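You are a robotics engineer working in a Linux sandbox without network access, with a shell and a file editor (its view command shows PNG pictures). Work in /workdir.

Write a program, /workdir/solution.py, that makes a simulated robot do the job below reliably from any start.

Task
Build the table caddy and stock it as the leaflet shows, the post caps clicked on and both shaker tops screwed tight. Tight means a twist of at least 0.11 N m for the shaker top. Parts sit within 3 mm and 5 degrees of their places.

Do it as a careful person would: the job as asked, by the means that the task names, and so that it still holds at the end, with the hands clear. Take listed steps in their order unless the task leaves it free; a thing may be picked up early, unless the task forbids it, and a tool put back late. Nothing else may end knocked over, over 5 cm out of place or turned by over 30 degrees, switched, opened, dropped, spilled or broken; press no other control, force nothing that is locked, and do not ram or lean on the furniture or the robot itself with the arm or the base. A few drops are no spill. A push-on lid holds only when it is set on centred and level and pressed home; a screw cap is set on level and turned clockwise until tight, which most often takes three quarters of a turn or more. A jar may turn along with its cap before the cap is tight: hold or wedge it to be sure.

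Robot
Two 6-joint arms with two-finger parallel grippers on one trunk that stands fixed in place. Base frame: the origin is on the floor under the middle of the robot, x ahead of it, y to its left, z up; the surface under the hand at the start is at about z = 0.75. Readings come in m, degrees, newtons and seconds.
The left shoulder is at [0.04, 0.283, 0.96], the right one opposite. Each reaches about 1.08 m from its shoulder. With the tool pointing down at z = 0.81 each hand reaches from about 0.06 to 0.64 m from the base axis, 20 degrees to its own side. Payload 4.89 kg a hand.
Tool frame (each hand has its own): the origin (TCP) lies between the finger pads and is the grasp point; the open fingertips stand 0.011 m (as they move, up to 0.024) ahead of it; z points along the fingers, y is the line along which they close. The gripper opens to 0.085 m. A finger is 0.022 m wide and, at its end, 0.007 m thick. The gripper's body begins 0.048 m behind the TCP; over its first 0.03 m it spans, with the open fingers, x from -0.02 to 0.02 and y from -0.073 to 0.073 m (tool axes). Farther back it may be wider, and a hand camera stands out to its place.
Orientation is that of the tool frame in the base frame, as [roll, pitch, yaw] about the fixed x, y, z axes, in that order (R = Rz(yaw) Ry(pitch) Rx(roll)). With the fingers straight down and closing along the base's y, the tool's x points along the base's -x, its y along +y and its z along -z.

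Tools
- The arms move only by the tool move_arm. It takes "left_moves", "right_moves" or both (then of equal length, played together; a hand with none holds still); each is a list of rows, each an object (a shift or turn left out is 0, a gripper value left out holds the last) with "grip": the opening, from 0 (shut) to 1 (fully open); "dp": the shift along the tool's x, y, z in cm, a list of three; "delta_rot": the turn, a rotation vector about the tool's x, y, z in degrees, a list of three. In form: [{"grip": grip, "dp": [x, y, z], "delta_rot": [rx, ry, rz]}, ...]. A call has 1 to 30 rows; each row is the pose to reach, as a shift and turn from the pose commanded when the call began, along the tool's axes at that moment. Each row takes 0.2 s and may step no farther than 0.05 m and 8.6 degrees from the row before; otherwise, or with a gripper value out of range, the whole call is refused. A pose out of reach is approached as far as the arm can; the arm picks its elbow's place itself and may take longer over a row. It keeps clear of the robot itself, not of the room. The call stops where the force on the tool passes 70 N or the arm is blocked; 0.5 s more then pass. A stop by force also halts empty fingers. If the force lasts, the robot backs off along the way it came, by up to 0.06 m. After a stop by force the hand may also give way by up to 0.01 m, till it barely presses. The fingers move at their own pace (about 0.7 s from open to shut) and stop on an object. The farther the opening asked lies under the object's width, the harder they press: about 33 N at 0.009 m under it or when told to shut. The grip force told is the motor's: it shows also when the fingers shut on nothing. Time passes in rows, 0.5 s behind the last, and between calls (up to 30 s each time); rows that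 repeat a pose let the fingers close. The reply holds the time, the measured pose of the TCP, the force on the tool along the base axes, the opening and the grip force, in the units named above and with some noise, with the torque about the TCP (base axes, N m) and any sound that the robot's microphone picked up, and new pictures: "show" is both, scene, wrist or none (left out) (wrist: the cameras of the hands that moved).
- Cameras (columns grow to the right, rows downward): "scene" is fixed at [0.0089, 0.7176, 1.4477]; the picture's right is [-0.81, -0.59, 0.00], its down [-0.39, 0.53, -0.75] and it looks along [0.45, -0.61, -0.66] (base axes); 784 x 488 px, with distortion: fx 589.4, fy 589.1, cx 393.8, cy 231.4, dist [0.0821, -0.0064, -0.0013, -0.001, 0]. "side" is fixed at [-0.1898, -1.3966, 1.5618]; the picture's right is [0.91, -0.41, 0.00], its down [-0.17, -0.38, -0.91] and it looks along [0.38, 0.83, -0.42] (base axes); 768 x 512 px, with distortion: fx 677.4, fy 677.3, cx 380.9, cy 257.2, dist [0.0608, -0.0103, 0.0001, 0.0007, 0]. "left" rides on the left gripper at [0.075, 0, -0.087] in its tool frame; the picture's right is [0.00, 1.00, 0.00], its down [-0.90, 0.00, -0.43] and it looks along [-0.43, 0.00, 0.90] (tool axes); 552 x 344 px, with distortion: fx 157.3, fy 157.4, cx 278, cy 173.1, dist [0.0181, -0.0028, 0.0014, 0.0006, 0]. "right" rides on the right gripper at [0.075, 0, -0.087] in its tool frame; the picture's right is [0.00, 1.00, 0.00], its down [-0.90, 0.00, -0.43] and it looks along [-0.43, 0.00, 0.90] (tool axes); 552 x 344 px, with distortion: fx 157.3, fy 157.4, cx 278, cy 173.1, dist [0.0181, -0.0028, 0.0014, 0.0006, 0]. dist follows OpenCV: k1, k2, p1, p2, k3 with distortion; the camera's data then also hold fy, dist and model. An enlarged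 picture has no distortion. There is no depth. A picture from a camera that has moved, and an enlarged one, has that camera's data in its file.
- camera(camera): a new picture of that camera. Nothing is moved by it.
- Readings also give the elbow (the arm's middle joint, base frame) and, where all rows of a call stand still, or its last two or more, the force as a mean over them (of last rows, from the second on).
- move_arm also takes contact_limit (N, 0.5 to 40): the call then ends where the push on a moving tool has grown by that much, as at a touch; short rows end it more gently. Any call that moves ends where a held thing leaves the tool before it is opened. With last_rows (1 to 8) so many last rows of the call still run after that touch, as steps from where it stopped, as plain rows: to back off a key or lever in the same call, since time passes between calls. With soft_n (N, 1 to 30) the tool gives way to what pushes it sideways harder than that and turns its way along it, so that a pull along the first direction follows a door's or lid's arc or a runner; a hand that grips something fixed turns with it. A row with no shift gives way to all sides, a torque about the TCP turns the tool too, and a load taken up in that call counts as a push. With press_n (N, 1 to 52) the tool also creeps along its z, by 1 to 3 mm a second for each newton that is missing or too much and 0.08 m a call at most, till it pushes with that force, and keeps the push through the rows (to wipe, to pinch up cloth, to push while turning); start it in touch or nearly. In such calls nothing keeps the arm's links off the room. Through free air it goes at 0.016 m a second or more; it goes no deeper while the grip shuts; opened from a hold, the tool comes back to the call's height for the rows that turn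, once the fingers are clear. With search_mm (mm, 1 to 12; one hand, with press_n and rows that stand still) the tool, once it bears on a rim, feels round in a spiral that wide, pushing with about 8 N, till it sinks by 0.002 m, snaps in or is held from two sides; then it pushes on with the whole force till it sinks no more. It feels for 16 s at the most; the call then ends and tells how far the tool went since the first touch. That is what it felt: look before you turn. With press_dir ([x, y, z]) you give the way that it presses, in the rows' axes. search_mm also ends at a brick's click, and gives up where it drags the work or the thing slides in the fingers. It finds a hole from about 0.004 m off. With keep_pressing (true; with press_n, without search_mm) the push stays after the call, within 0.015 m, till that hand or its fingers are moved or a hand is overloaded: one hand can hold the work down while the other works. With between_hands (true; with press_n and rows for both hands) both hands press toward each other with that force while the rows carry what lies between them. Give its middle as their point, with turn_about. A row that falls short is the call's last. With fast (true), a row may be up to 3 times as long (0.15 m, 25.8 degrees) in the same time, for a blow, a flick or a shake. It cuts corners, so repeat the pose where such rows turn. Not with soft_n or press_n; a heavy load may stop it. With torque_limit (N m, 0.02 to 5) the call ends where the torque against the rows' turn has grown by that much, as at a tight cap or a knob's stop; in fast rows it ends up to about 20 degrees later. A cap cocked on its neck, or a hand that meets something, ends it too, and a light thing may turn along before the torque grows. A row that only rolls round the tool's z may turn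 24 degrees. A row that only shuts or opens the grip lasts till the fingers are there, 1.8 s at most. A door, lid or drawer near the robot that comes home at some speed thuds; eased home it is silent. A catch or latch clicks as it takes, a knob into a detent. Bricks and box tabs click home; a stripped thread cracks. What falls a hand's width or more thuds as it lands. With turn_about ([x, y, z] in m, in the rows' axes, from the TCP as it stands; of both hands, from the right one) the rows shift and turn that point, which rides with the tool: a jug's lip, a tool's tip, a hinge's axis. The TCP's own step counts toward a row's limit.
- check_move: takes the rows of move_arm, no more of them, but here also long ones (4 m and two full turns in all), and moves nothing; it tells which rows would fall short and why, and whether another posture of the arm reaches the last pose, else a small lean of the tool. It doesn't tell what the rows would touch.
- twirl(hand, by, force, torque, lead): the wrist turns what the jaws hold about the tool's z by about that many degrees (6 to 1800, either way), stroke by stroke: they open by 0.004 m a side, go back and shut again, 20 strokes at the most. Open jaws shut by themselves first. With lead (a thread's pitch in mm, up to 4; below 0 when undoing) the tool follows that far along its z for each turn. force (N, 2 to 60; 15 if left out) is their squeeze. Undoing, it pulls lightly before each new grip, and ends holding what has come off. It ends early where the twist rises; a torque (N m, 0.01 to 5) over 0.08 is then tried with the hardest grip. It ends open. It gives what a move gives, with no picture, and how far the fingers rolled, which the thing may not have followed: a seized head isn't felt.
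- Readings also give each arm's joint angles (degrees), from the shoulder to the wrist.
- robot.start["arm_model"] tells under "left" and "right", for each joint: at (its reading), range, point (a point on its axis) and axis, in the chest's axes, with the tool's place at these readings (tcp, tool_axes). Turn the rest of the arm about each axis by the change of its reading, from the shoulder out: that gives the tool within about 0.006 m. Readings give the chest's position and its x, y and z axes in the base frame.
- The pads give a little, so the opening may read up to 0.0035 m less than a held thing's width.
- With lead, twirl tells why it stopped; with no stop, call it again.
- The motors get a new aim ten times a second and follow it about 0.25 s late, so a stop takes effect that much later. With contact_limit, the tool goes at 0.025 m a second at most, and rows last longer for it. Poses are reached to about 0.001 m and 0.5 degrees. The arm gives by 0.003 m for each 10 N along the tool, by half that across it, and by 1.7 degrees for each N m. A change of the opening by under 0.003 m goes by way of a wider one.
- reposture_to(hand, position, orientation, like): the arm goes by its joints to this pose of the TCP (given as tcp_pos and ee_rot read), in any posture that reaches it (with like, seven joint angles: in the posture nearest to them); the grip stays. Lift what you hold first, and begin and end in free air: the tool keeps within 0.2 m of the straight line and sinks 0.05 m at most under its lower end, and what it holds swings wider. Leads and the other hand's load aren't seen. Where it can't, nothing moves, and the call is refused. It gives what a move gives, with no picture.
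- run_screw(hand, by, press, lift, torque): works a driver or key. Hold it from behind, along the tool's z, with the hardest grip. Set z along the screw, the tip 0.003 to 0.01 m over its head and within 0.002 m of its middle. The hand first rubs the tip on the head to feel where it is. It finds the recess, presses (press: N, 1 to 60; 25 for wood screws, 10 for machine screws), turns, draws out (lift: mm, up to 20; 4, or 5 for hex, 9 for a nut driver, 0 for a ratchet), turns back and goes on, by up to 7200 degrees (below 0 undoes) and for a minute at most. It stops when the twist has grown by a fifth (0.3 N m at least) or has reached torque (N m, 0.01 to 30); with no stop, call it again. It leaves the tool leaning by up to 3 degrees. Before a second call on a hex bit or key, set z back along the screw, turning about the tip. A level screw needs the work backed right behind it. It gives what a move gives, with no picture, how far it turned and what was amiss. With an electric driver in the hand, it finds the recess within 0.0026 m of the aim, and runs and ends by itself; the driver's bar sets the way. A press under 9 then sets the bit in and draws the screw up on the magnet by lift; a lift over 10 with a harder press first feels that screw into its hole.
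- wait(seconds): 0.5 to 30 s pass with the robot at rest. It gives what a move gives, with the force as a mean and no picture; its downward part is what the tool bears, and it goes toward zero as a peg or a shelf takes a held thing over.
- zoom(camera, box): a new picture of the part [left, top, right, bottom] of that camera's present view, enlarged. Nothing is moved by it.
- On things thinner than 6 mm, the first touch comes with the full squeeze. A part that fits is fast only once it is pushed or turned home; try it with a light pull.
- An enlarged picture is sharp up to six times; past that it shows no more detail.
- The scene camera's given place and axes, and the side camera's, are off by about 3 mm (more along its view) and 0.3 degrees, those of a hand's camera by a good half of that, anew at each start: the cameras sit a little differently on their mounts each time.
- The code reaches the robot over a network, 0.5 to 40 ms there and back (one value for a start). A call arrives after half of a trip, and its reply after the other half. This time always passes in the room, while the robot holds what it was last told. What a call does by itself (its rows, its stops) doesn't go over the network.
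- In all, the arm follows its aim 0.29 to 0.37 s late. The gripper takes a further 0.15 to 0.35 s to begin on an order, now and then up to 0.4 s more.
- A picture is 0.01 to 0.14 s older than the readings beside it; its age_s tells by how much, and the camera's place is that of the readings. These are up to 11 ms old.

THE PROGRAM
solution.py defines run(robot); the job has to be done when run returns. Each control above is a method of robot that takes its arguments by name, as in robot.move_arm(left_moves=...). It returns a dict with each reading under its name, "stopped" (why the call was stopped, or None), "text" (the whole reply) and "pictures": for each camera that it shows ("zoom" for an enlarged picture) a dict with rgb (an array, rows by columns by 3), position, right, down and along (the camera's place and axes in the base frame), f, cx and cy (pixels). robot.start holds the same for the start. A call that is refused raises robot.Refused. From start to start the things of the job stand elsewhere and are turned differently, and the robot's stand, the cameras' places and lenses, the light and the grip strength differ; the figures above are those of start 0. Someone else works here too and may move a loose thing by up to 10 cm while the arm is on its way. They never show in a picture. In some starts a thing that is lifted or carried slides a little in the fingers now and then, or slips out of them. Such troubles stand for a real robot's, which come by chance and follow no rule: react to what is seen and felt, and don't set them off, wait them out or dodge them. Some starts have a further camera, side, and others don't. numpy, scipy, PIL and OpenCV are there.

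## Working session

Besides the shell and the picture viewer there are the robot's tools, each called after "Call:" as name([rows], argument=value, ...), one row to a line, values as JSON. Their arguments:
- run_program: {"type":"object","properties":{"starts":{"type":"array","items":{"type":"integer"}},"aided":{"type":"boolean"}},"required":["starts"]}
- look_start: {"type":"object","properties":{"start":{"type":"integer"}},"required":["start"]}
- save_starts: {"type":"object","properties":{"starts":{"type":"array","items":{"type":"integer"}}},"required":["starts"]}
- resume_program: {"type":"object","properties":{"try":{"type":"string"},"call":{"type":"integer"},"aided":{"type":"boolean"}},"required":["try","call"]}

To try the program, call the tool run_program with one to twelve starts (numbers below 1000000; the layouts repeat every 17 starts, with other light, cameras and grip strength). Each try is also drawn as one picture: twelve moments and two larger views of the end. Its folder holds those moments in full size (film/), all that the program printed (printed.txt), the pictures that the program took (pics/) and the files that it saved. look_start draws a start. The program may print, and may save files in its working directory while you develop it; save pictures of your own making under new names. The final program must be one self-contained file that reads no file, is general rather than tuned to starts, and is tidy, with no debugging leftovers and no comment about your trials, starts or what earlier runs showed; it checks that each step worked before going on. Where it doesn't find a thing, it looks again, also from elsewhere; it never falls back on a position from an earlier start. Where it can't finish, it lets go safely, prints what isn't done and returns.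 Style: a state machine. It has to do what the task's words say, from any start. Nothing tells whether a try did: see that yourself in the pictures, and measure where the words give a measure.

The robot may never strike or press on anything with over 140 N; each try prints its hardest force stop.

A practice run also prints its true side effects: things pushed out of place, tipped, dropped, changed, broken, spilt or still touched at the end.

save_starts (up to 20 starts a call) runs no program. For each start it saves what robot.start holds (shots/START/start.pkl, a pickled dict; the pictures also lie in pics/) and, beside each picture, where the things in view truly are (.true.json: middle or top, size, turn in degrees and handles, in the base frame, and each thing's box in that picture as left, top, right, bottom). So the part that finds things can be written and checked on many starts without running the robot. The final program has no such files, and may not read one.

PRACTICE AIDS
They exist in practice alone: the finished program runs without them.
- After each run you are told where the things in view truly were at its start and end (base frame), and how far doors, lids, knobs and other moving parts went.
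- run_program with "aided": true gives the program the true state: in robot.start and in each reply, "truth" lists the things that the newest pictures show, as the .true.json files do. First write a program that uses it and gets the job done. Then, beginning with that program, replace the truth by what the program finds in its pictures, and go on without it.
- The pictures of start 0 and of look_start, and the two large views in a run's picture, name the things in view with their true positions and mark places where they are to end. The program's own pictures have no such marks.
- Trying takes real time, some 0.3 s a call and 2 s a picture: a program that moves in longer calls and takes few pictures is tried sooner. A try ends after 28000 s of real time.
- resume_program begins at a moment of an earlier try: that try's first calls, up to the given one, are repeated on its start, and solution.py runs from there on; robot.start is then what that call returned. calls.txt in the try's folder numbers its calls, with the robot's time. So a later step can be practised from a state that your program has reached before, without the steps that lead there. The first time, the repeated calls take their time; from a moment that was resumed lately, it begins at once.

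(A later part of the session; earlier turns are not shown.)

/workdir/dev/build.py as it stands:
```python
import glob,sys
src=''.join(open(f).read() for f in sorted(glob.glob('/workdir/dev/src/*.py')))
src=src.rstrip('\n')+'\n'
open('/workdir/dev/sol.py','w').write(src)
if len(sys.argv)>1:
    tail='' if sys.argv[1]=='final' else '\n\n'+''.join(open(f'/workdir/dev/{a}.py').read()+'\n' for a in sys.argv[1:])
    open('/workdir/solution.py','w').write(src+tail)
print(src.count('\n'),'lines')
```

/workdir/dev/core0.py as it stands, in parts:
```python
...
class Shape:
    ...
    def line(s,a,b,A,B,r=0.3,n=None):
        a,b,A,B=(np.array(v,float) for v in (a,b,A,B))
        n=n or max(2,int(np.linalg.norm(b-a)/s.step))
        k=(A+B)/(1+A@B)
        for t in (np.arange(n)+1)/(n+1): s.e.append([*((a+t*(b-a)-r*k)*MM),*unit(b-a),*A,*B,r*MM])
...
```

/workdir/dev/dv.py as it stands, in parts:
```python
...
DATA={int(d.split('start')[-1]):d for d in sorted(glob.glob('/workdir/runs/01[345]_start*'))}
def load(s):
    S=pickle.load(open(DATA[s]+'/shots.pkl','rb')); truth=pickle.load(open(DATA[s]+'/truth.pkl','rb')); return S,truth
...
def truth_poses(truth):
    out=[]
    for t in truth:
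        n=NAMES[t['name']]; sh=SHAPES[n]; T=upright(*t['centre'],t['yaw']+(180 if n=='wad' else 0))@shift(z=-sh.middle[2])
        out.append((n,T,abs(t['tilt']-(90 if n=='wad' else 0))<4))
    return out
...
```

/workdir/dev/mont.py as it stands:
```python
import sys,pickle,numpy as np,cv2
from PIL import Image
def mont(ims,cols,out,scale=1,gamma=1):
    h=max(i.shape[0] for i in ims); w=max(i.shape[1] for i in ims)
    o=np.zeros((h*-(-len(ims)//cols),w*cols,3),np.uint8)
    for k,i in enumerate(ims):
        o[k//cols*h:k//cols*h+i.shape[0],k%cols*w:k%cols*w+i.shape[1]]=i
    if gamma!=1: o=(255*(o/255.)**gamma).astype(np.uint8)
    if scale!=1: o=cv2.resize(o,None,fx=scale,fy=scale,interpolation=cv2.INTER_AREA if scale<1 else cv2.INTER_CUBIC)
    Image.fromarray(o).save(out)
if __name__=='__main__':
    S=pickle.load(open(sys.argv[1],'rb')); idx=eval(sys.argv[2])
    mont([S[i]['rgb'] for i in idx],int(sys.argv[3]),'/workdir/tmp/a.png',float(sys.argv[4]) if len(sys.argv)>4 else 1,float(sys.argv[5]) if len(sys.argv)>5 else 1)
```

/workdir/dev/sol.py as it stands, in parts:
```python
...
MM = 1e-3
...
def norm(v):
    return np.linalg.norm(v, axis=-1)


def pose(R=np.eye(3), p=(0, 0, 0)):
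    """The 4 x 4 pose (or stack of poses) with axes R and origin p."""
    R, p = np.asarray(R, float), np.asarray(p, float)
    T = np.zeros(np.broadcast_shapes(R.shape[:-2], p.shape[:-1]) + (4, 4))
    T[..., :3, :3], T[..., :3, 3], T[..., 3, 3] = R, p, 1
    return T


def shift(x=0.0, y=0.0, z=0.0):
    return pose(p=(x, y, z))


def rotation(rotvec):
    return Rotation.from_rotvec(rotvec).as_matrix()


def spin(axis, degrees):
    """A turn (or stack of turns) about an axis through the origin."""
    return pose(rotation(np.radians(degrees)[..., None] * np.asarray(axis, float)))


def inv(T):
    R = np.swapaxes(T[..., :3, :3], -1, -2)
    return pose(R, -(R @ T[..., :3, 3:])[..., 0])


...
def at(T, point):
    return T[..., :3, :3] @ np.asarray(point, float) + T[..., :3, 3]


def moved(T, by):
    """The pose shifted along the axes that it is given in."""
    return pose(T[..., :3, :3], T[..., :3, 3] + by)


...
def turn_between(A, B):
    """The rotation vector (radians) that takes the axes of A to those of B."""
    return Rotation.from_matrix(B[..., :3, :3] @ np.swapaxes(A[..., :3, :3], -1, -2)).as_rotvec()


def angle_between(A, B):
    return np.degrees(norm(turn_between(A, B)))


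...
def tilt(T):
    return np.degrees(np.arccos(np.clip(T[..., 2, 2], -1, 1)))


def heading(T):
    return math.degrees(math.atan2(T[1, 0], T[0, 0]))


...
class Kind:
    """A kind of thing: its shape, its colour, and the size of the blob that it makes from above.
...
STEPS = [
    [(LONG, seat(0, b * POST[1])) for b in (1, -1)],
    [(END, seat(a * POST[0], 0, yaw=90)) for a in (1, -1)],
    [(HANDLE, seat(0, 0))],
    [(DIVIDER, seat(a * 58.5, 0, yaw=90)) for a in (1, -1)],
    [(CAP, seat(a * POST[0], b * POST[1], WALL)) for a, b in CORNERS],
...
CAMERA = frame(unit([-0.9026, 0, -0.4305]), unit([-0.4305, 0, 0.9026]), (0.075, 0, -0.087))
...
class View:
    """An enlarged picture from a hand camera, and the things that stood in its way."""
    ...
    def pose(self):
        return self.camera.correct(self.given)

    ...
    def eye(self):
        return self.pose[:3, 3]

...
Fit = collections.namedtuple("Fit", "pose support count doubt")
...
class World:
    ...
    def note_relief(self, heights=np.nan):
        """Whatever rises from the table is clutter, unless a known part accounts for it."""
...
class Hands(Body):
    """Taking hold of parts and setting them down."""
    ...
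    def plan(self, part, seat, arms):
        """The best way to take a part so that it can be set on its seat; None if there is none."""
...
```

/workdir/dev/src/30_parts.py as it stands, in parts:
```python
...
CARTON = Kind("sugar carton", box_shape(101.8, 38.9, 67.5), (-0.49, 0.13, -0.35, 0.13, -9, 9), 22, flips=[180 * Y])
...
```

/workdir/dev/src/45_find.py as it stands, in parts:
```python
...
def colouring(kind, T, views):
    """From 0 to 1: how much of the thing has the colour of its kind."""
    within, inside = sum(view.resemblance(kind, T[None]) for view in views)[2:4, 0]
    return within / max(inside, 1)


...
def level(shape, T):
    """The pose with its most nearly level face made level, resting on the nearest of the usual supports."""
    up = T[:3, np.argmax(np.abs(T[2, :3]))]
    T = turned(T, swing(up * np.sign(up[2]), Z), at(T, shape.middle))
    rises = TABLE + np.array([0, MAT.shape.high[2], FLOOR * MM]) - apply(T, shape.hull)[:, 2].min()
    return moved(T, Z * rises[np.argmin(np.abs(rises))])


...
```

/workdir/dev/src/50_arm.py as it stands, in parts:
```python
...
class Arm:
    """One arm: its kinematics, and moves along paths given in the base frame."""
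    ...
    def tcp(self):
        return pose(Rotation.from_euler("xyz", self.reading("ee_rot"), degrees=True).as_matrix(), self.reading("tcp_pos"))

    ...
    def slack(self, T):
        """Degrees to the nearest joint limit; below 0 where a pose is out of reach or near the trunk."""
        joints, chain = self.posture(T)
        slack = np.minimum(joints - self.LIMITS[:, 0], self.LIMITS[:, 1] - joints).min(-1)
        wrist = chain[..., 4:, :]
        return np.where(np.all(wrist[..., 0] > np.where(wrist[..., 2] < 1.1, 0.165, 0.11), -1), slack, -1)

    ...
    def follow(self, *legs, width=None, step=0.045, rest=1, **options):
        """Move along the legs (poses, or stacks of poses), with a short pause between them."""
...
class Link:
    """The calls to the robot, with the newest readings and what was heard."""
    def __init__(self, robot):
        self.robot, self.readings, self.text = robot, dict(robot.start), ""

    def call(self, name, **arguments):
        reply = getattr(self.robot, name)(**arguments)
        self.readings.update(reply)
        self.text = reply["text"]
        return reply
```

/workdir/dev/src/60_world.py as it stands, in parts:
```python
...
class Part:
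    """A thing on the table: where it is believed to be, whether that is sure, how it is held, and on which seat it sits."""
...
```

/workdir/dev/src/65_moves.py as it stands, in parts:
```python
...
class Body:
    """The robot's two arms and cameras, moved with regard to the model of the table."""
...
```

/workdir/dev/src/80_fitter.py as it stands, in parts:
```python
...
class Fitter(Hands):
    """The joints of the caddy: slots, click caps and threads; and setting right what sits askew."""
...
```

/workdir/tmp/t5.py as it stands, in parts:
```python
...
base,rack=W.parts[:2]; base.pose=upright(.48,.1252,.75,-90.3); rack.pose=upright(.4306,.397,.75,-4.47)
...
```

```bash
        options = [(arm, tool) for arm in self.handiest(pack.middle) for tool in tools[np.argsort(self.effort(arm, tools))]
                   if min(arm.slack(tool), arm.slack(moved(tool, 0.12 * Z))) > 2
                   and self.sweep_gap(hand(0.06), tool[None], Z, np.arange(0, 0.1, 0.016), [pack])[0] > 0.6 * MM]
        if not options:
            raise Trouble(f"the {pack.kind.name} is out of place and cannot be reached")
        arm, tool = options[0]
        self.travel(arm, self.stand_off(hand(0.06), tool, Z, 0.014), 0.06)
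        if arm.ease(moved(tool, -2 * MM * Z), 3) < 7 * MM:
            arm.play([arm.aim] * 6, press_n=7)
            way = seat[:3, :3] @ (-error[:3, 3] * (1, 1, 0))
            goal = moved(turned(arm.aim, turn_between(pack.pose, seat) * Z, arm.aim[:3, 3]), way + 0.6 * MM * unit(way))
            arm.follow(goal, step=0.001, rest=2, press_n=7)
            arm.follow(moved(arm.aim, 6 * MM * Z))
        self.withdraw(arm)
E
cat > dev/src/90_job.py <<'E'


# ---------------------------------------------------------------------- the job

class Job(Fitter):
    """The state machine.  Each state is a method that does its work and returns the next state."""

    MOST_TROUBLES, MOST_FAILURES = 30, 6

    def __init__(self, robot):
        super().__init__(robot)
        self.part = self.seat = None
        self.askew, self.passed, self.troubles = [], 0, 0

    def run(self):
        state = self.survey
        while state:
            try:
                state = state()
            except Trouble as trouble:
                print(f"Trouble: {trouble}.")
                self.troubles += 1
                state = None if state == self.stop else self.recover if self.troubles < self.MOST_TROUBLES else self.stop
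        self.report()

    def open_seats(self, step):
        return [(kind, seat) for kind, seat in step if not any(part.seat is seat for part in self.parts)]

    def holder(self):
        return next((arm for arm in self.arms if arm.load), None)

    def pot_under(self, seat):
        return min((part for part in self.parts if part.kind in POTS and not part.loose), key=lambda pot: norm((pot.seat - seat)[:3, 3]))

    def target(self):
        """Where the part at hand is to go, in the base frame of the robot; None if it is only to be moved aside."""
        if self.seat is not None and self.part.kind is TOP:
            return self.pot_under(self.seat).pose @ shift(z=TIGHT * MM)
        return None if self.seat is None else self.base.pose @ self.seat

    def survey(self):
        """Find the base, and at first also all else."""
        for arm in self.arms:
            arm.follow(moved(arm.aim, max(1.12 - arm.aim[2, 3], 0) * Z))
        views, heights = self.find_base()
        if len(self.parts) > 1:
            return self.carry if self.holder() else self.choose
        self.take_stock(views, heights)
        return self.count

    def count(self):
        """Look closely at each loose part, and look again for those that are missing."""
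        while suspects := [part for part in self.loose(*KIT) if not part.sure]:
            self.study(min(suspects, key=lambda part: norm(part.middle - self.handiest(part.middle)[0].aim[:3, 3])))
        for kind, number in KIT.items():
            while len(self.loose(kind)) < number:
                self.seek(kind)
        return self.choose

    def choose(self):
        """Pick the next part and its seat, in the order of the leaflet; a step that is complete is inspected first."""
        self.part = self.seat = None
        for number, step in enumerate(STEPS):
            options = [(part, seat) for kind, seat in self.open_seats(step) for part in self.loose(kind) or [self.seek(kind)]]
            if options:
                self.part, self.seat = min(options, key=lambda option: (option[0].failures, tilt(option[0].pose) < 12))
                return self.take
            if number == self.passed:
                return self.inspect
        return self.stop

    def hindrance(self, part, target):
        """A loose part that leans on this one, or stands where this one is to go."""
        for other in self.loose(*KIT):
            leans = tilt(other.pose) > tilt(part.pose) + 12 and other.gap(part, 0.003) < 0.002
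            blocks = target is not None and other.gap(Part(part.kind, target), 0.003) < 0.002
            if other is not part and (leans or blocks):
                return other
        return None

    def take(self):
        """Pick up the part at hand; if something is in the way, that is moved aside first."""
        part = self.part = self.confirm(self.part)
        target = self.target()
        hindrance = self.hindrance(part, target)
        plan = None if hindrance else (target is not None and self.plan(part, target)) or self.detour(part, target)
        if plan:
            self.seize(plan, part)
            self.withdraw(plan.arm)
            return self.carry
        neighbours = [other for other in self.loose(*KIT) if other is not part and other.gap(part, 0.08) < 0.08]
        part.failures += 1
        if part.failures > self.MOST_FAILURES or not (hindrance or neighbours):
            raise Trouble(f"the hand cannot get at the {part.kind.name}")
        self.part, self.seat = hindrance or min(neighbours, key=lambda other: other.gap(part, 0.08)), None
        return self.take

    def carry(self):
        """Bring the part over its seat; if the grasp does not allow that, put it down or hand it over."""
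        arm, part, target = self.holder(), self.part, self.target()
        if target is not None and (tool := self.setting(arm, target)) is not None:
            self.hover(arm, tool)
            return self.fit
        self.refit_load(arm)
        if (tool := self.resting(arm, part, part.grasp)) is not None:
            self.put_down(arm, tool)
            part.failures += 1
            return self.choose
        if target is None or not (meeting := self.meeting(arm, part, part.grasp, target)):
            raise Trouble(f"the {part.kind.name} cannot be brought to its place")
        self.hand_over(arm, *meeting)
        return self.carry

    def fit(self):
        """Measure the part in the fingers, and join it to the caddy."""
        arm, part = self.holder(), self.part
        watcher = None
        if part.kind in (*BOARDS, *PACKS) or part.failures:
            watcher = self.watch(part, apply(self.base.pose, [(a * POST[0] * MM, b * POST[1] * MM, STUD * MM) for a, b in CORNERS]))
        if watcher:
            self.refit_base(self.caddy_views(watcher))
        self.refit_load(arm, watcher)
        target = self.target()
        tool = self.setting(arm, target)
        if tool is None or angle_between(tool, arm.aim) > 20:
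            return self.carry
        arm.follow(moved(tool, (arm.aim - tool)[2, 3] * Z))
        if part.kind in BOARDS:
            self.slide_in(arm, tool)
        elif part.kind is CAP:
            self.click_on(arm, tool)
        elif part.kind is TOP:
            self.set_on_neck(arm, tool)
            self.screw_tight(arm, self.pot_under(self.seat), target)
        else:
            self.lower(arm, tool)
        self.release(arm)
        part.seat, part.pose, part.failures = self.seat, self.base.pose @ self.seat, 0
        self.withdraw(arm)
        return self.choose

    def inspect(self):
        """Check the step that was just completed, and all parts in the caddy that may have shifted."""
        views, newest, self.askew = self.view_caddy(), [kind for kind, _ in STEPS[self.passed]], []
        for part in [part for part in self.parts if part.seat is not None and part.kind in (*newest, DIVIDER, *POTS, *PACKS)]:
            if not self.examine(part, views) and part.kind in newest:
                part.seat, part.sure = None, False
                raise Trouble(f"the {part.kind.name} is not on its seat")
            error = inv(self.base.pose @ part.seat) @ part.pose
            if part.kind in (DIVIDER, *POTS, *PACKS) and (norm(error[:2, 3]) > 2 * MM or abs(heading(error)) > 3):
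                self.askew.append(part)
        if any(part.failures < 3 for part in self.askew):
            return self.adjust
        self.passed += 1
        return self.choose

    def adjust(self):
        """Set right the parts that the inspection found askew."""
        for part in self.askew:
            part.failures += 1
            (self.drag if part.kind in PACKS else self.nudge)(part, self.base.pose @ part.seat)
            part.pose = self.base.pose @ part.seat
        return self.inspect

    def recover(self):
        """Get both hands clear, and put in doubt what was believed of the part at hand."""
        for arm in self.arms:
            if arm.load and not arm.load.loose:
                self.release(arm)
            arm.grip(0 if arm.load else min(arm.width + 0.006, OPEN))
            self.withdraw(arm)
        if self.part:
            self.part.failures += 1
            self.part.sure = bool(self.holder())
            if self.part.failures > self.MOST_FAILURES:
                return self.stop
        if not self.base.sure:
            return self.survey
        if self.holder():
            return self.carry
        return self.take if self.part in self.parts and self.part.loose else self.choose

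    def stop(self):
        """Put down whatever is held, and draw both hands clear."""
        for arm in self.arms:
            if arm.load:
                tool = self.resting(arm, arm.load, arm.load.grasp)
                if tool is not None:
                    self.hover(arm, tool)
                arm.ease(moved(arm.aim, (TABLE - arm.load.hull[:, 2].min() - 0.003) * Z), 3)
                self.release(arm)
            self.withdraw(arm)
        for arm in self.arms:
            self.park(arm)

    def report(self):
        undone = [f"a {kind.name} is not fitted" for step in STEPS for kind, _ in self.open_seats(step)]
        undone += [f"a {part.kind.name} may be askew" for part in self.askew]
        print("Not done: " + "; ".join(undone) + "." if undone else "The caddy is built and stocked.")


def run(robot):
    Job(robot).run()
E
grep -h -o "heard[^|]*" runs/0[123]*/log.txt runs/0*/printed.txt | sort | uniq -c | sort -rn | head; python3 - <<'E'
import pickle,glob
for f in glob.glob('/workdir/shots/*/start.pkl')[:1]:
    d=pickle.load(open(f,'rb')); print(d.keys())
E
```

```text
      2 heard: snap
      1 heard: snap 
dict_keys(['stopped', 'text', 'clock', 'left_tcp_pos', 'left_ee_rot', 'left_contact_force', 'left_moment', 'left_gripper_width', 'left_grasp_force', 'left_joint angles', 'left_elbow', 'right_tcp_pos', 'right_ee_rot', 'right_contact_force', 'right_moment', 'right_gripper_width', 'right_grasp_force', 'right_joint angles', 'right_elbow', 'chest position', 'chest axes', 'pictures', 'arm_model'])
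```

```bash
cd /workdir; python3 - <<'E'
def sub(f,a,b,n=1):
    s=open('dev/src/'+f).read(); assert a in s,(f,a); open('dev/src/'+f,'w').write(s.replace(a,b,n))
sub('50_arm.py','self.robot, self.readings, self.text = robot, dict(robot.start), ""','self.robot, self.readings, self.heard = robot, dict(robot.start), []')
sub('50_arm.py','''        self.text = reply["text"]
''','''        self.heard += [line for line in reply["text"].splitlines() if line.startswith("heard")]
''')
E
mkdir -p dev/old; mv dev/x[0-9]*.py dev/xc.py dev/old/; cp dev/xd.py dev/old/
cat > dev/xd.py <<'E'
import pickle, time, glob, io, os, sys, gzip, traceback
np.set_printoptions(precision=2,suppress=True,linewidth=200)
def desc(T): return '(%.1f %.1f %.1f) yaw %.1f tilt %.1f'%(*(T[:3,3]*1000),heading(T),tilt(T))
def upright(x,y,z,yaw): return shift(x,y,z)@spin(Z,yaw)
def rel(A,B):
    D=inv(A)@B; return 'd=(%.1f %.1f %.1f) r=(%.1f %.1f %.1f)'%(*(D[:3,3]*1e3),*np.degrees(turn_between(np.eye(4),D)))
def fm(a): return 'F=%s M=%s w=%.1f'%(a.force,a.moment,a.width*1e3)
def said(L): return ' | '.join(s for s in L.readings['text'].split('\n') if not s.startswith(('left_','right_','clock','chest','left joints','right joints')))[:300]
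G={'n':0,'t0':time.time(),'link':None,'quiet':False}
def log(*a):
    if G['quiet']: return print(*a)
    with open('log.txt','a') as f: print(*a,file=f)
_print=print
def print(*a,**k):
    if 'file' not in k and not G['quiet']: log('!!',G['n'],*a); a=(G['n'],)+a
    _print(*a,**k)
_call=Link.call
def call(self,name,**k):
    G['n']+=1; G['link']=self; r=_call(self,name,**k)
    for s in r['text'].splitlines():
        if s.startswith('heard'): log('!! sound',G['n'],s)
    return r
Link.call=call
STATIC={k:v for k,v in globals().items() if isinstance(v,(Kind,Shape))}
STATIC.update({k+'.shape':v.shape for k,v in list(STATIC.items()) if isinstance(v,Kind)})
STATIC.update({'seat%d_%d'%(i,j):s for i,st in enumerate(STEPS) for j,(k,s) in enumerate(st)})
CLASSES={k:v for k,v in globals().items() if isinstance(v,type) and v.__module__==Kind.__module__}
def dump(path,obj,extra={}):
    ids={id(v):k for k,v in {**STATIC,**CLASSES}.items()}; ids.update(extra)
    class P(pickle.Pickler):
        def persistent_id(self,o):
            if isinstance(o,Shape) and id(o) not in ids: return ('finger',int(round(2e3*(o.solids[-8][0][1]-o.solids[-8][1][1]+.0)*1)) if False else [w for w in FING if FING[w] is o][0])
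            return ids.get(id(o))
    os.makedirs(os.path.dirname(path),exist_ok=True)
    with gzip.open(path,'wb',1) as f: P(f).dump(obj)
FING={}
_fs=finger_shape
def finger_shape(w): FING[w]=_fs(w); return FING[w]
def undump(path,robot=None):
    G['dir']=os.path.dirname(os.path.dirname(path))
    class U(pickle.Unpickler):
        def persistent_load(self,k): return finger_shape(k[1]) if isinstance(k,tuple) else {'robot':robot,'none':None,**STATIC,**CLASSES}[k]
    return U(gzip.open(path,'rb')).load()
_vi=View.__init__
def vi(self,*a,**k): _vi(self,*a,**k); self.n=G['n']-G.get('n0',0)*0
View.__init__=vi
View.__getstate__=lambda self:{k:v for k,v in self.__dict__.items() if k not in('rgb','tone','hues','grain','_maps')}
def vs(self,d):
    from PIL import Image
    self.__dict__.update(d); self._maps={}; self.rgb=np.array(Image.open(G['dir']+'/pics/%03d_zoom.png'%self.n).convert('RGB'))
    self.tone=cv2.GaussianBlur(np.sqrt(self.rgb.astype(np.float32)+8),(0,0),0.8)
View.__setstate__=vs
_play=Arm.play
def play(self,poses,width=None,**o):
    want=poses[-1]; L=self.link; ok='exc'
    try: ok=_play(self,poses,width,**o); return ok
    finally: log('   ',G['n'],'%.1f'%L.readings['clock'],self.name[0],len(poses),'' if width is None else 'w%.0f'%(width*1e3),' '.join('%s=%.3g'%(k[:7],v) for k,v in o.items()),ok,(self.tcp[:3,3]*1e3).round(1),'err',((self.tcp-want)[:3,3]*1e3).round(1),np.degrees(turn_between(want,self.tcp)).round(1),fm(self),said(L)[:140])
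Arm.play=play
def kname(sh): return [k for k,v in STATIC.items() if v is sh][0][:-6]
def recorded(name):
    f=globals()[name]
    def g(*a,**k):
        r=f(*a,**k); who=sys._getframe(1).f_code.co_name
        if who in('study','still_there','refit_base','refit_load','examine','turn_back','calibrate'):
            sh=a[0].shape if isinstance(a[0],Kind) else a[0]; T=a[1][0] if isinstance(a[1],list) else a[1]; G['k']=G.get('k',0)+1
            log(' >',G['n'],who,kname(sh),'sup %.2f n %d'%(r.support,r.count),rel(T,r.pose),desc(r.pose),'col %.2f'%colouring(a[0],r.pose,a[2]) if name=='identify' else '')
            if not G['quiet']: dump('./rec/%04d_%s_%s_%d.pkl'%(G['n'],who,kname(sh),G['k']),(name,a,k,r))
        return r
    globals()[name]=g
for name in('fit','best_fit','identify'): recorded(name)
_detect=detect
def detect(kind,*a):
    r=_detect(kind,*a); log(' > detect',kind.name,' '.join('%.2f(%.0f %.0f t%.0f)'%(s,*at(T,kind.shape.middle)[:2]*1e3,tilt(T)) for s,T in r[:6]))
    if not G['quiet']: G['k']=G.get('k',0)+1; dump('./rec/%04d_detect_%s_%d.pkl'%(G['n'],kname(kind.shape),G['k']),('detect',(kind,a[0],a[1].astype(np.float16),*a[2:]),{},r))
    return r
def staged(name):
    f=getattr(Job,name)
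    def g(self):
        L=self.link; log('==',G['n'],name,'%.0fs'%L.readings['clock'],'real %.0f cpu %.0f'%(time.time()-G['t0'],time.process_time()),self.part.kind.name if self.part else '')
        if G['n'] and not G['quiet']:
            L.readings.pop('pictures',None); L.readings.pop('truth',None)
            dump('./ck/%04d_%s_%.1f.pkl'%(G['n'],name,L.readings['clock']),(self,name,G['n']),{id(L.robot):'robot',id(self.world.room):'none',id(self.world.clutter):'none'})
        return f(self)
    setattr(Job,name,g)
for name in 'survey count choose take carry fit inspect adjust recover stop'.split(): staged(name)
_seize=Hands.seize
def seize(self,plan,part):
    log(' > seize',part.kind.name,plan.arm.name,'cost %.1f open %.0f'%(plan.cost,plan.opening*1e3),'tool',desc(plan.tool),'grasp',desc(plan.grasp.tool)); return _seize(self,plan,part)
Hands.seize=seize
def restore(path,robot=None):
    job,name,n=undump(path,robot); job.world.note_relief(); G['n']=n
    return job,name
def run(robot):
    if robot.start['clock']>1:
        want=open('/workdir/dev/resume.txt').read().split()
        path=[f for w in want for f in glob.glob('/workdir/runs/%s*/ck/%04d_%s*_%.1f.pkl'%(w.split(':')[0],int(w.split(':')[1]),w.split(':')[2],robot.start['clock']))][0]
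        job,name=restore(path,robot); _print('resume',path)
        def first():
            del job.survey; return getattr(job,name)
        job.survey=first
    else: job=Job(robot)
    try: job.run()
    finally:
        b=job.base.pose
        log('END %.0fs real %.0f cpu %.0f'%(job.link.readings['clock'],time.time()-G['t0'],time.process_time()),'base',desc(b))
        for p in job.parts:
            if p.seat is not None: log('  final',p.kind.name,rel(b@p.seat,p.pose))
E
cat > dev/off.py <<'E'
import sys; sys.path.insert(0,'/workdir/dev')
def offline(*tails):
    src=open('/workdir/dev/sol.py').read()+''.join(open(f'/workdir/dev/{a}.py').read()+'\n' for a in ('xd',)+tails)
    import types; m=types.ModuleType('<run_path>'); sys.modules['<run_path>']=m; exec(compile(src,'sol','exec'),m.__dict__); m.G['quiet']=True; return m
E
python3 dev/build.py xd; python3 -m pyflakes solution.py 2>/dev/null | head; cat tmp/t5.py
```

```text
2032 lines
import sys; sys.path.insert(0,'/workdir/dev')
from dv import *
class Rb: start=pickle.load(open('/workdir/shots/0/start.pkl','rb'))
b=Hands(Rb); W=b.world; l,r=b.arms
K=dict(base=BASE,mat=MAT,carton=CARTON,wad=WAD,chilli=CHILLI,picks=PICKS,salt=SALT,pepper=PEPPER,top=TOP,cap=CAP,rack=EMPTY_RACK)
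W.parts=[Part(K[n],T) for n,T in pickle.load(open('/workdir/tmp/found0.pkl','rb'))]
base,rack=W.parts[:2]; base.pose=upright(.48,.1252,.75,-90.3); rack.pose=upright(.4306,.397,.75,-4.47)
W.parts+=[Part(k,rack.pose@shift(x*MM,y*MM,.008)) for k,x,y in RACK]
for st in STEPS:
  for k,S in st:
    t=time.time()
    for p in [p for p in W.parts if p.kind is k and not p.placed]:
        pl=b.plan(p,base.pose@S,b.arms)
        if pl: break
    if pl:
        T,c=b.settings(pl.arm,p,pl.grasp,base.pose@S)
        print(k.name,pl.arm.name,'%.2f'%pl.cost,[g is pl.grasp for g in SETTING_GRASPS[k]].index(True),pl.opening,c.min().round(2),len(c),'%.1fs'%(time.time()-t))
    else: print(k.name,'NONE',[[len(b.takings(a,p,g)) for g in SETTING_GRASPS[k]] for a in b.arms],[[len(b.settings(a,p,g,base.pose@S)[1]) for g in SETTING_GRASPS[k]] for a in b.arms])
    p.pose=base.pose@S; p.placed=True
for k,S in (STEPS[-1][1],STEPS[3][0]):
 for g in SETTING_GRASPS[k][::2]:
  T=base.pose@S@g.poise@g.tool
  print(k.name,[(p.kind.name,j,round(d*1e3,1)) for p in W.parts if p.kind is not k for j,(sh,_) in enumerate(hand(g.width+.005)) for d in [p.kind.shape.gap(sh,(inv(p.pose)@np.stack([moved(T,Z*h) for h in np.arange(0,.1,.016)])),.006).min()] if d<.003])
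```

```bash
cd /workdir; cat > dev/fake.py <<'E'
import sys,pickle,time,types,traceback; sys.path.insert(0,'/workdir/dev')
import numpy as np
from off import offline
m=offline(); globals().update({k:v for k,v in m.__dict__.items() if not k.startswith('__') and k!='print'})
VERB=len(sys.argv)>2
m.log=(lambda *a:print(*a) if a[0]!='   ' and a[0]!=' >' else None) if VERB else (lambda *a:None)
import dv
class Fake:
    def __init__(s):
        s.start=pickle.load(open('/workdir/shots/0/start.pkl','rb')); s.r={k:v for k,v in s.start.items() if k not in('pictures',)}; s.job=None; s.zooms=0; s.on={}
    def move_arm(s,left_moves=None,right_moves=None,**o):
        n='left' if left_moves else 'right'; rows=left_moves or right_moves; a=getattr(s.job,n); T0=a.tcp; prev=T0
        assert len(rows)<=30
        for r in rows:
            T=T0@pose(rotation(np.radians(r['delta_rot'])),np.array(r['dp'])/100)
            assert norm((T-prev)[:3,3])<=.05 and angle_between(T,prev)<8.6,(rel(prev,T)); prev=T
            if a.slack(T)<-.5: print('   SLACK',n,a.slack(T),desc(T))
            if 'grip' in r: s.r[n+'_gripper_width']=r['grip']*.085 or s.on.get(n,0)
        s.r[n+'_tcp_pos']=T[:3,3]; s.r[n+'_ee_rot']=Rotation.from_matrix(T[:3,:3]).as_euler('xyz',degrees=True)
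        s.r['clock']+=.5+.2*len(rows); return {**s.r,'stopped':None,'text':'heard: snap' if o.get('contact_limit',0)>20 else ''}
def zoom(self,arm,box): self.link.robot.zooms+=1; return types.SimpleNamespace(eye=at(arm.tcp,CAMERA[:3,3]))
m.Body.zoom=zoom
m.fit=lambda sh,T,*a,**k:Fit(T,.8,99,0); m.best_fit=lambda sh,T,*a,**k:Fit(T[0],.8,99,0); m.identify=m.fit; m.colouring=lambda *a:1; m.breed=lambda k,P,*a,**kw:(1,P[0])
_s=m.Hands.seize
def seize(self,plan,part):
    self.link.robot.on[plan.arm.name]=plan.grasp.width; S.append('%s:%s%.0f'%(part.kind.name.split()[-2:][0][:4],plan.arm.name[0],plan.cost)); _s(self,plan,part)
m.Hands.seize=seize
m.Fitter.set_on_neck=lambda self,arm,tool:arm.follow(moved(tool,5*MM*Z))
_st=m.Fitter.stroke
def stroke(self,arm,start,deg,step):
    _st(self,arm,start,deg,step); self.k=getattr(self,'k',0)+1
    if self.k%2==0: S.append('arc%.0f'%deg)
    return self.k%2==0
m.Fitter.stroke=stroke
def turn_back(self,arm,pot): pass
m.Fitter.turn_back=turn_back
_g=m.Body.go_to_see
def gts(self,*a):
    r=_g(self,*a)
    if r is None: S.append('NOVIEW-'+sys._getframe(1).f_code.co_name)
    return r
m.Body.go_to_see=gts
for L in eval(sys.argv[1]):
    S=[]; t0=time.time(); R=Fake(); job=R.job=m.Job(R); P,H=pickle.load(open(f'/workdir/tmp/world{L}.pkl','rb')); H=np.nan_to_num(H)
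    truth=pickle.load(open([d for s,d in dv.DATA.items() if s%17==L][0]+'/truth.pkl','rb'))
    parts=[Part(getattr(m,n),T) for n,T in P]; job.base.pose=min(parts[0].pose,parts[0].pose@spin(Z,180),key=lambda T:angle_between(T,spin(Z,-90))); job.base.sure=True
    for nn,T,ok in dv.truth_poses(truth):
        if nn in('salt','pepper','picks','chilli'):
            k=getattr(m,nn.upper()); p=[p for p in parts if p.kind is k]
            if not p: parts.append(Part(k,T)); p=parts[-1:]
            if norm(p[0].middle-at(T,k.shape.middle))>.01: p[0].pose=T
    for p in parts[1:]:
        if p.kind in KIT and tilt(p.pose)<8 or p.kind is CARTON: p.pose=level(p.kind.shape,p.pose)
    job.parts+=parts[1:]; job.world.note_relief(H); job.survey=lambda:job.count
    def seek(kind,near=None): raise SystemError('seek '+kind.name)
    job.seek=seek
    try: job.run()
    except Exception: traceback.print_exc(limit=-3)
    print(L,' '.join(S),'| %.0fs sim, %d zooms, %.0f cpu'%(R.r['clock'],R.zooms,time.time()-t0),flush=True)
E
timeout 500 python3 dev/fake.py "[0]" v 2>&1 | tail -40
```

```text
== 274 fit 538s real 35 cpu 35 pepper pot
== 279 choose 551s real 35 cpu 35 pepper pot
== 279 take 551s real 35 cpu 35 toothpick pot
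 > seize toothpick pot left cost 6.3 open 55 tool (318.7 -375.8 837.4) yaw 59.8 tilt 180.0 grasp (0.0 0.0 79.6) yaw 180.0 tilt 180.0
== 284 carry 562s real 36 cpu 36 toothpick pot
== 285 fit 566s real 36 cpu 37 toothpick pot
== 290 choose 580s real 36 cpu 37 toothpick pot
== 290 inspect 580s real 36 cpu 37 
== 292 choose 584s real 37 cpu 37 
== 292 take 584s real 37 cpu 37 shaker top
 > seize shaker top left cost 1.8 open 49 tool (313.2 -281.6 785.4) yaw 150.6 tilt 177.2 grasp (0.0 0.0 -12.3) yaw 0.0 tilt 0.0
== 297 carry 595s real 40 cpu 40 shaker top
 > seize shaker top right cost 0.0 open 49 tool (529.9 -123.0 1109.3) yaw -113.2 tilt 79.0 grasp (0.0 0.0 29.6) yaw 180.0 tilt 180.0
== 306 carry 617s real 41 cpu 42 shaker top
== 308 fit 624s real 42 cpu 42 shaker top
== 318 choose 646s real 42 cpu 42 shaker top
== 318 take 646s real 42 cpu 42 shaker top
 > seize shaker top right cost 1.6 open 49 tool (316.6 -22.4 785.6) yaw -76.1 tilt 172.1 grasp (7.4 0.0 -11.3) yaw 0.0 tilt 22.5
== 323 carry 656s real 48 cpu 48 shaker top
 > seize shaker top left cost 0.0 open 49 tool (459.6 -117.9 1097.1) yaw 48.7 tilt 117.1 grasp (0.0 0.0 29.6) yaw 180.0 tilt 180.0
== 332 carry 682s real 49 cpu 49 shaker top
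== 334 fit 691s real 49 cpu 50 shaker top
== 344 choose 713s real 50 cpu 50 shaker top
== 344 inspect 713s real 50 cpu 50 
== 346 choose 717s real 50 cpu 50 
== 346 take 717s real 50 cpu 50 sugar carton
 > seize sugar carton right cost 5.1 open 53 tool (371.1 -63.3 835.9) yaw -16.8 tilt 171.2 grasp (59.0 0.0 78.1) yaw 180.0 tilt 171.2
== 351 carry 730s real 50 cpu 51 sugar carton
== 353 fit 736s real 51 cpu 51 sugar carton
== 359 choose 753s real 55 cpu 55 sugar carton
== 359 take 753s real 55 cpu 55 napkin wad
 > seize napkin wad right cost 4.8 open 52 tool (523.3 -32.1 854.2) yaw -89.6 tilt 169.5 grasp (60.1 0.0 104.3) yaw 180.0 tilt 169.5
== 364 carry 763s real 55 cpu 56 napkin wad
== 365 fit 766s real 57 cpu 57 napkin wad
== 371 choose 782s real 57 cpu 58 napkin wad
== 371 inspect 782s real 57 cpu 58 
== 374 choose 790s real 58 cpu 58 
== 374 stop 790s real 58 cpu 58 
The caddy is built and stocked.
0 long:l3 long:l4 end:l3 end:l3 hand:l3 divi:l3 divi:l3 post:r3 post:r3 post:r3 post:r3 salt:l4 chil:r4 pepp:l4 toot:l6 shak:l2 shak:r0 arc120 shak:r2 shak:l0 arc120 suga:r5 napk:r5 | 795s sim, 143 zooms, 58 cpu
```

```bash
cd /workdir; sed -i "s/        if p.kind in KIT and tilt(p.pose)<8 or/        if p.kind is TOP and tilt(p.pose)>90: p.pose=turned(p.pose,np.pi*p.pose[:3,0],p.middle)\n&/" dev/fake.py; OMP_NUM_THREADS=1 nohup python3 dev/fake.py "range(1,17)" > tmp/o1 2>&1 &
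```

```text
(no output)
```

Call:
run_program(starts=[0])

```text
start 0: the program ran to its end; ended at 1953 s after 1151 calls; force stops 0; side effects: none; picture: runs/034_start0/film.png
truly, at the start (base frame, m): caddy base middle [0.48, 0.125, 0.791], turned -90.0 degrees; handle board middle [0.438, 0.48, 0.833], turned -5.0 degrees; long board middle [0.435, 0.44, 0.785], turned -5.0 degrees; end board middle [0.36, 0.359, 0.785], turned -5.0 degrees; cross divider middle [0.357, 0.316, 0.785], turned -5.0 degrees; long board middle [0.431, 0.397, 0.785], turned -5.0 degrees; end board middle [0.496, 0.349, 0.785], turned -5.0 degrees; cross divider middle [0.492, 0.306, 0.785], turned -5.0 degrees; salt pot middle [0.353, 0.069, 0.789], turned 111.0 degrees; pepper pot middle [0.343, 0.198, 0.789], turned 100.0 degrees; chilli pot middle [0.312, -0.217, 0.797], turned -173.0 degrees; toothpick pot middle [0.319, -0.377, 0.79], turned 61.0 degrees; sugar sachet carton middle [0.428, -0.081, 0.792], turned -16.0 degrees; cream napkin wad middle [0.525, -0.095, 0.81], turned -90.0 degrees; post cap middle [0.582, -0.079, 0.757], turned 101.0 degrees; post cap middle [0.427, -0.363, 0.757], turned -73.0 degrees
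truly, at the end (base frame, m): caddy base middle [0.481, 0.127, 0.791], turned -90.0 degrees; handle board middle [0.482, 0.127, 0.843], turned -90.0 degrees; long board middle [0.426, 0.126, 0.795], turned -90.0 degrees; end board middle [0.482, 0.013, 0.796], turned 0.0 degrees; cross divider middle [0.482, 0.069, 0.796], turned -4.0 degrees; long board middle [0.536, 0.127, 0.795], turned -90.0 degrees; end board middle [0.481, 0.241, 0.795], turned 0.0 degrees; cross divider middle [0.482, 0.185, 0.795], turned 2.0 degrees; salt pot middle [0.455, 0.213, 0.807], turned 174.0 degrees; pepper pot middle [0.454, 0.041, 0.807], turned -32.0 degrees; chilli pot middle [0.507, 0.212, 0.807], turned 179.0 degrees; toothpick pot middle [0.507, 0.042, 0.808], turned 89.0 degrees; sugar sachet carton middle [0.428, -0.081, 0.792], turned -16.0 degrees; cream napkin wad middle [0.525, -0.095, 0.81], turned -90.0 degrees; post cap middle [0.426, 0.241, 0.831], turned -169.0 degrees; post cap middle [0.535, 0.241, 0.831], turned 91.0 degrees
179 Trouble: the long board does not go down to its place.
293 Trouble: the handle does not go down to its place.
325 Trouble: the handle does not go down to its place.
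368 Trouble: the hand met something on its way to the divider.
464 Trouble: the hand met something on its way to the post cap.
475 Trouble: the hand met something on its way to the post cap.
507 Trouble: the hand met something on its way to the post cap.
584 Trouble: the hand met something on its way to the chilli pot.
755 Trouble: the hand met something on its way to the shaker top.
886 Trouble: the divider is out of place and cannot be gripped.
896 Trouble: the divider is out of place and cannot be gripped.
906 Trouble: the divider is out of place and cannot be gripped.
916 Trouble: the divider is out of place and cannot be gripped.
926 Trouble: the divider is out of place and cannot be gripped.
936 Trouble: the divider is out of place and cannot be gripped.
946 Trouble: the shaker top is not on its seat.
977 Trouble: the shaker top is not where it was.
987 Trouble: the shaker top is not where it was.
997 Trouble: the shaker top is not where it was.
1024 Trouble: the shaker top is not where it was.
1055 Trouble: the shaker top is not where it was.
1133 Trouble: the shaker top is not where it was.
1143 Trouble: the shaker top is not where it was.
1151 Not done: a shaker top is not fitted; a sugar carton is not fitted; a napkin wad is not fitted; a divider may be askew; a divider may be askew; a chilli pot may be askew; a toothpick pot may be askew; a salt pot may be askew; a pepper pot may be askew.
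```

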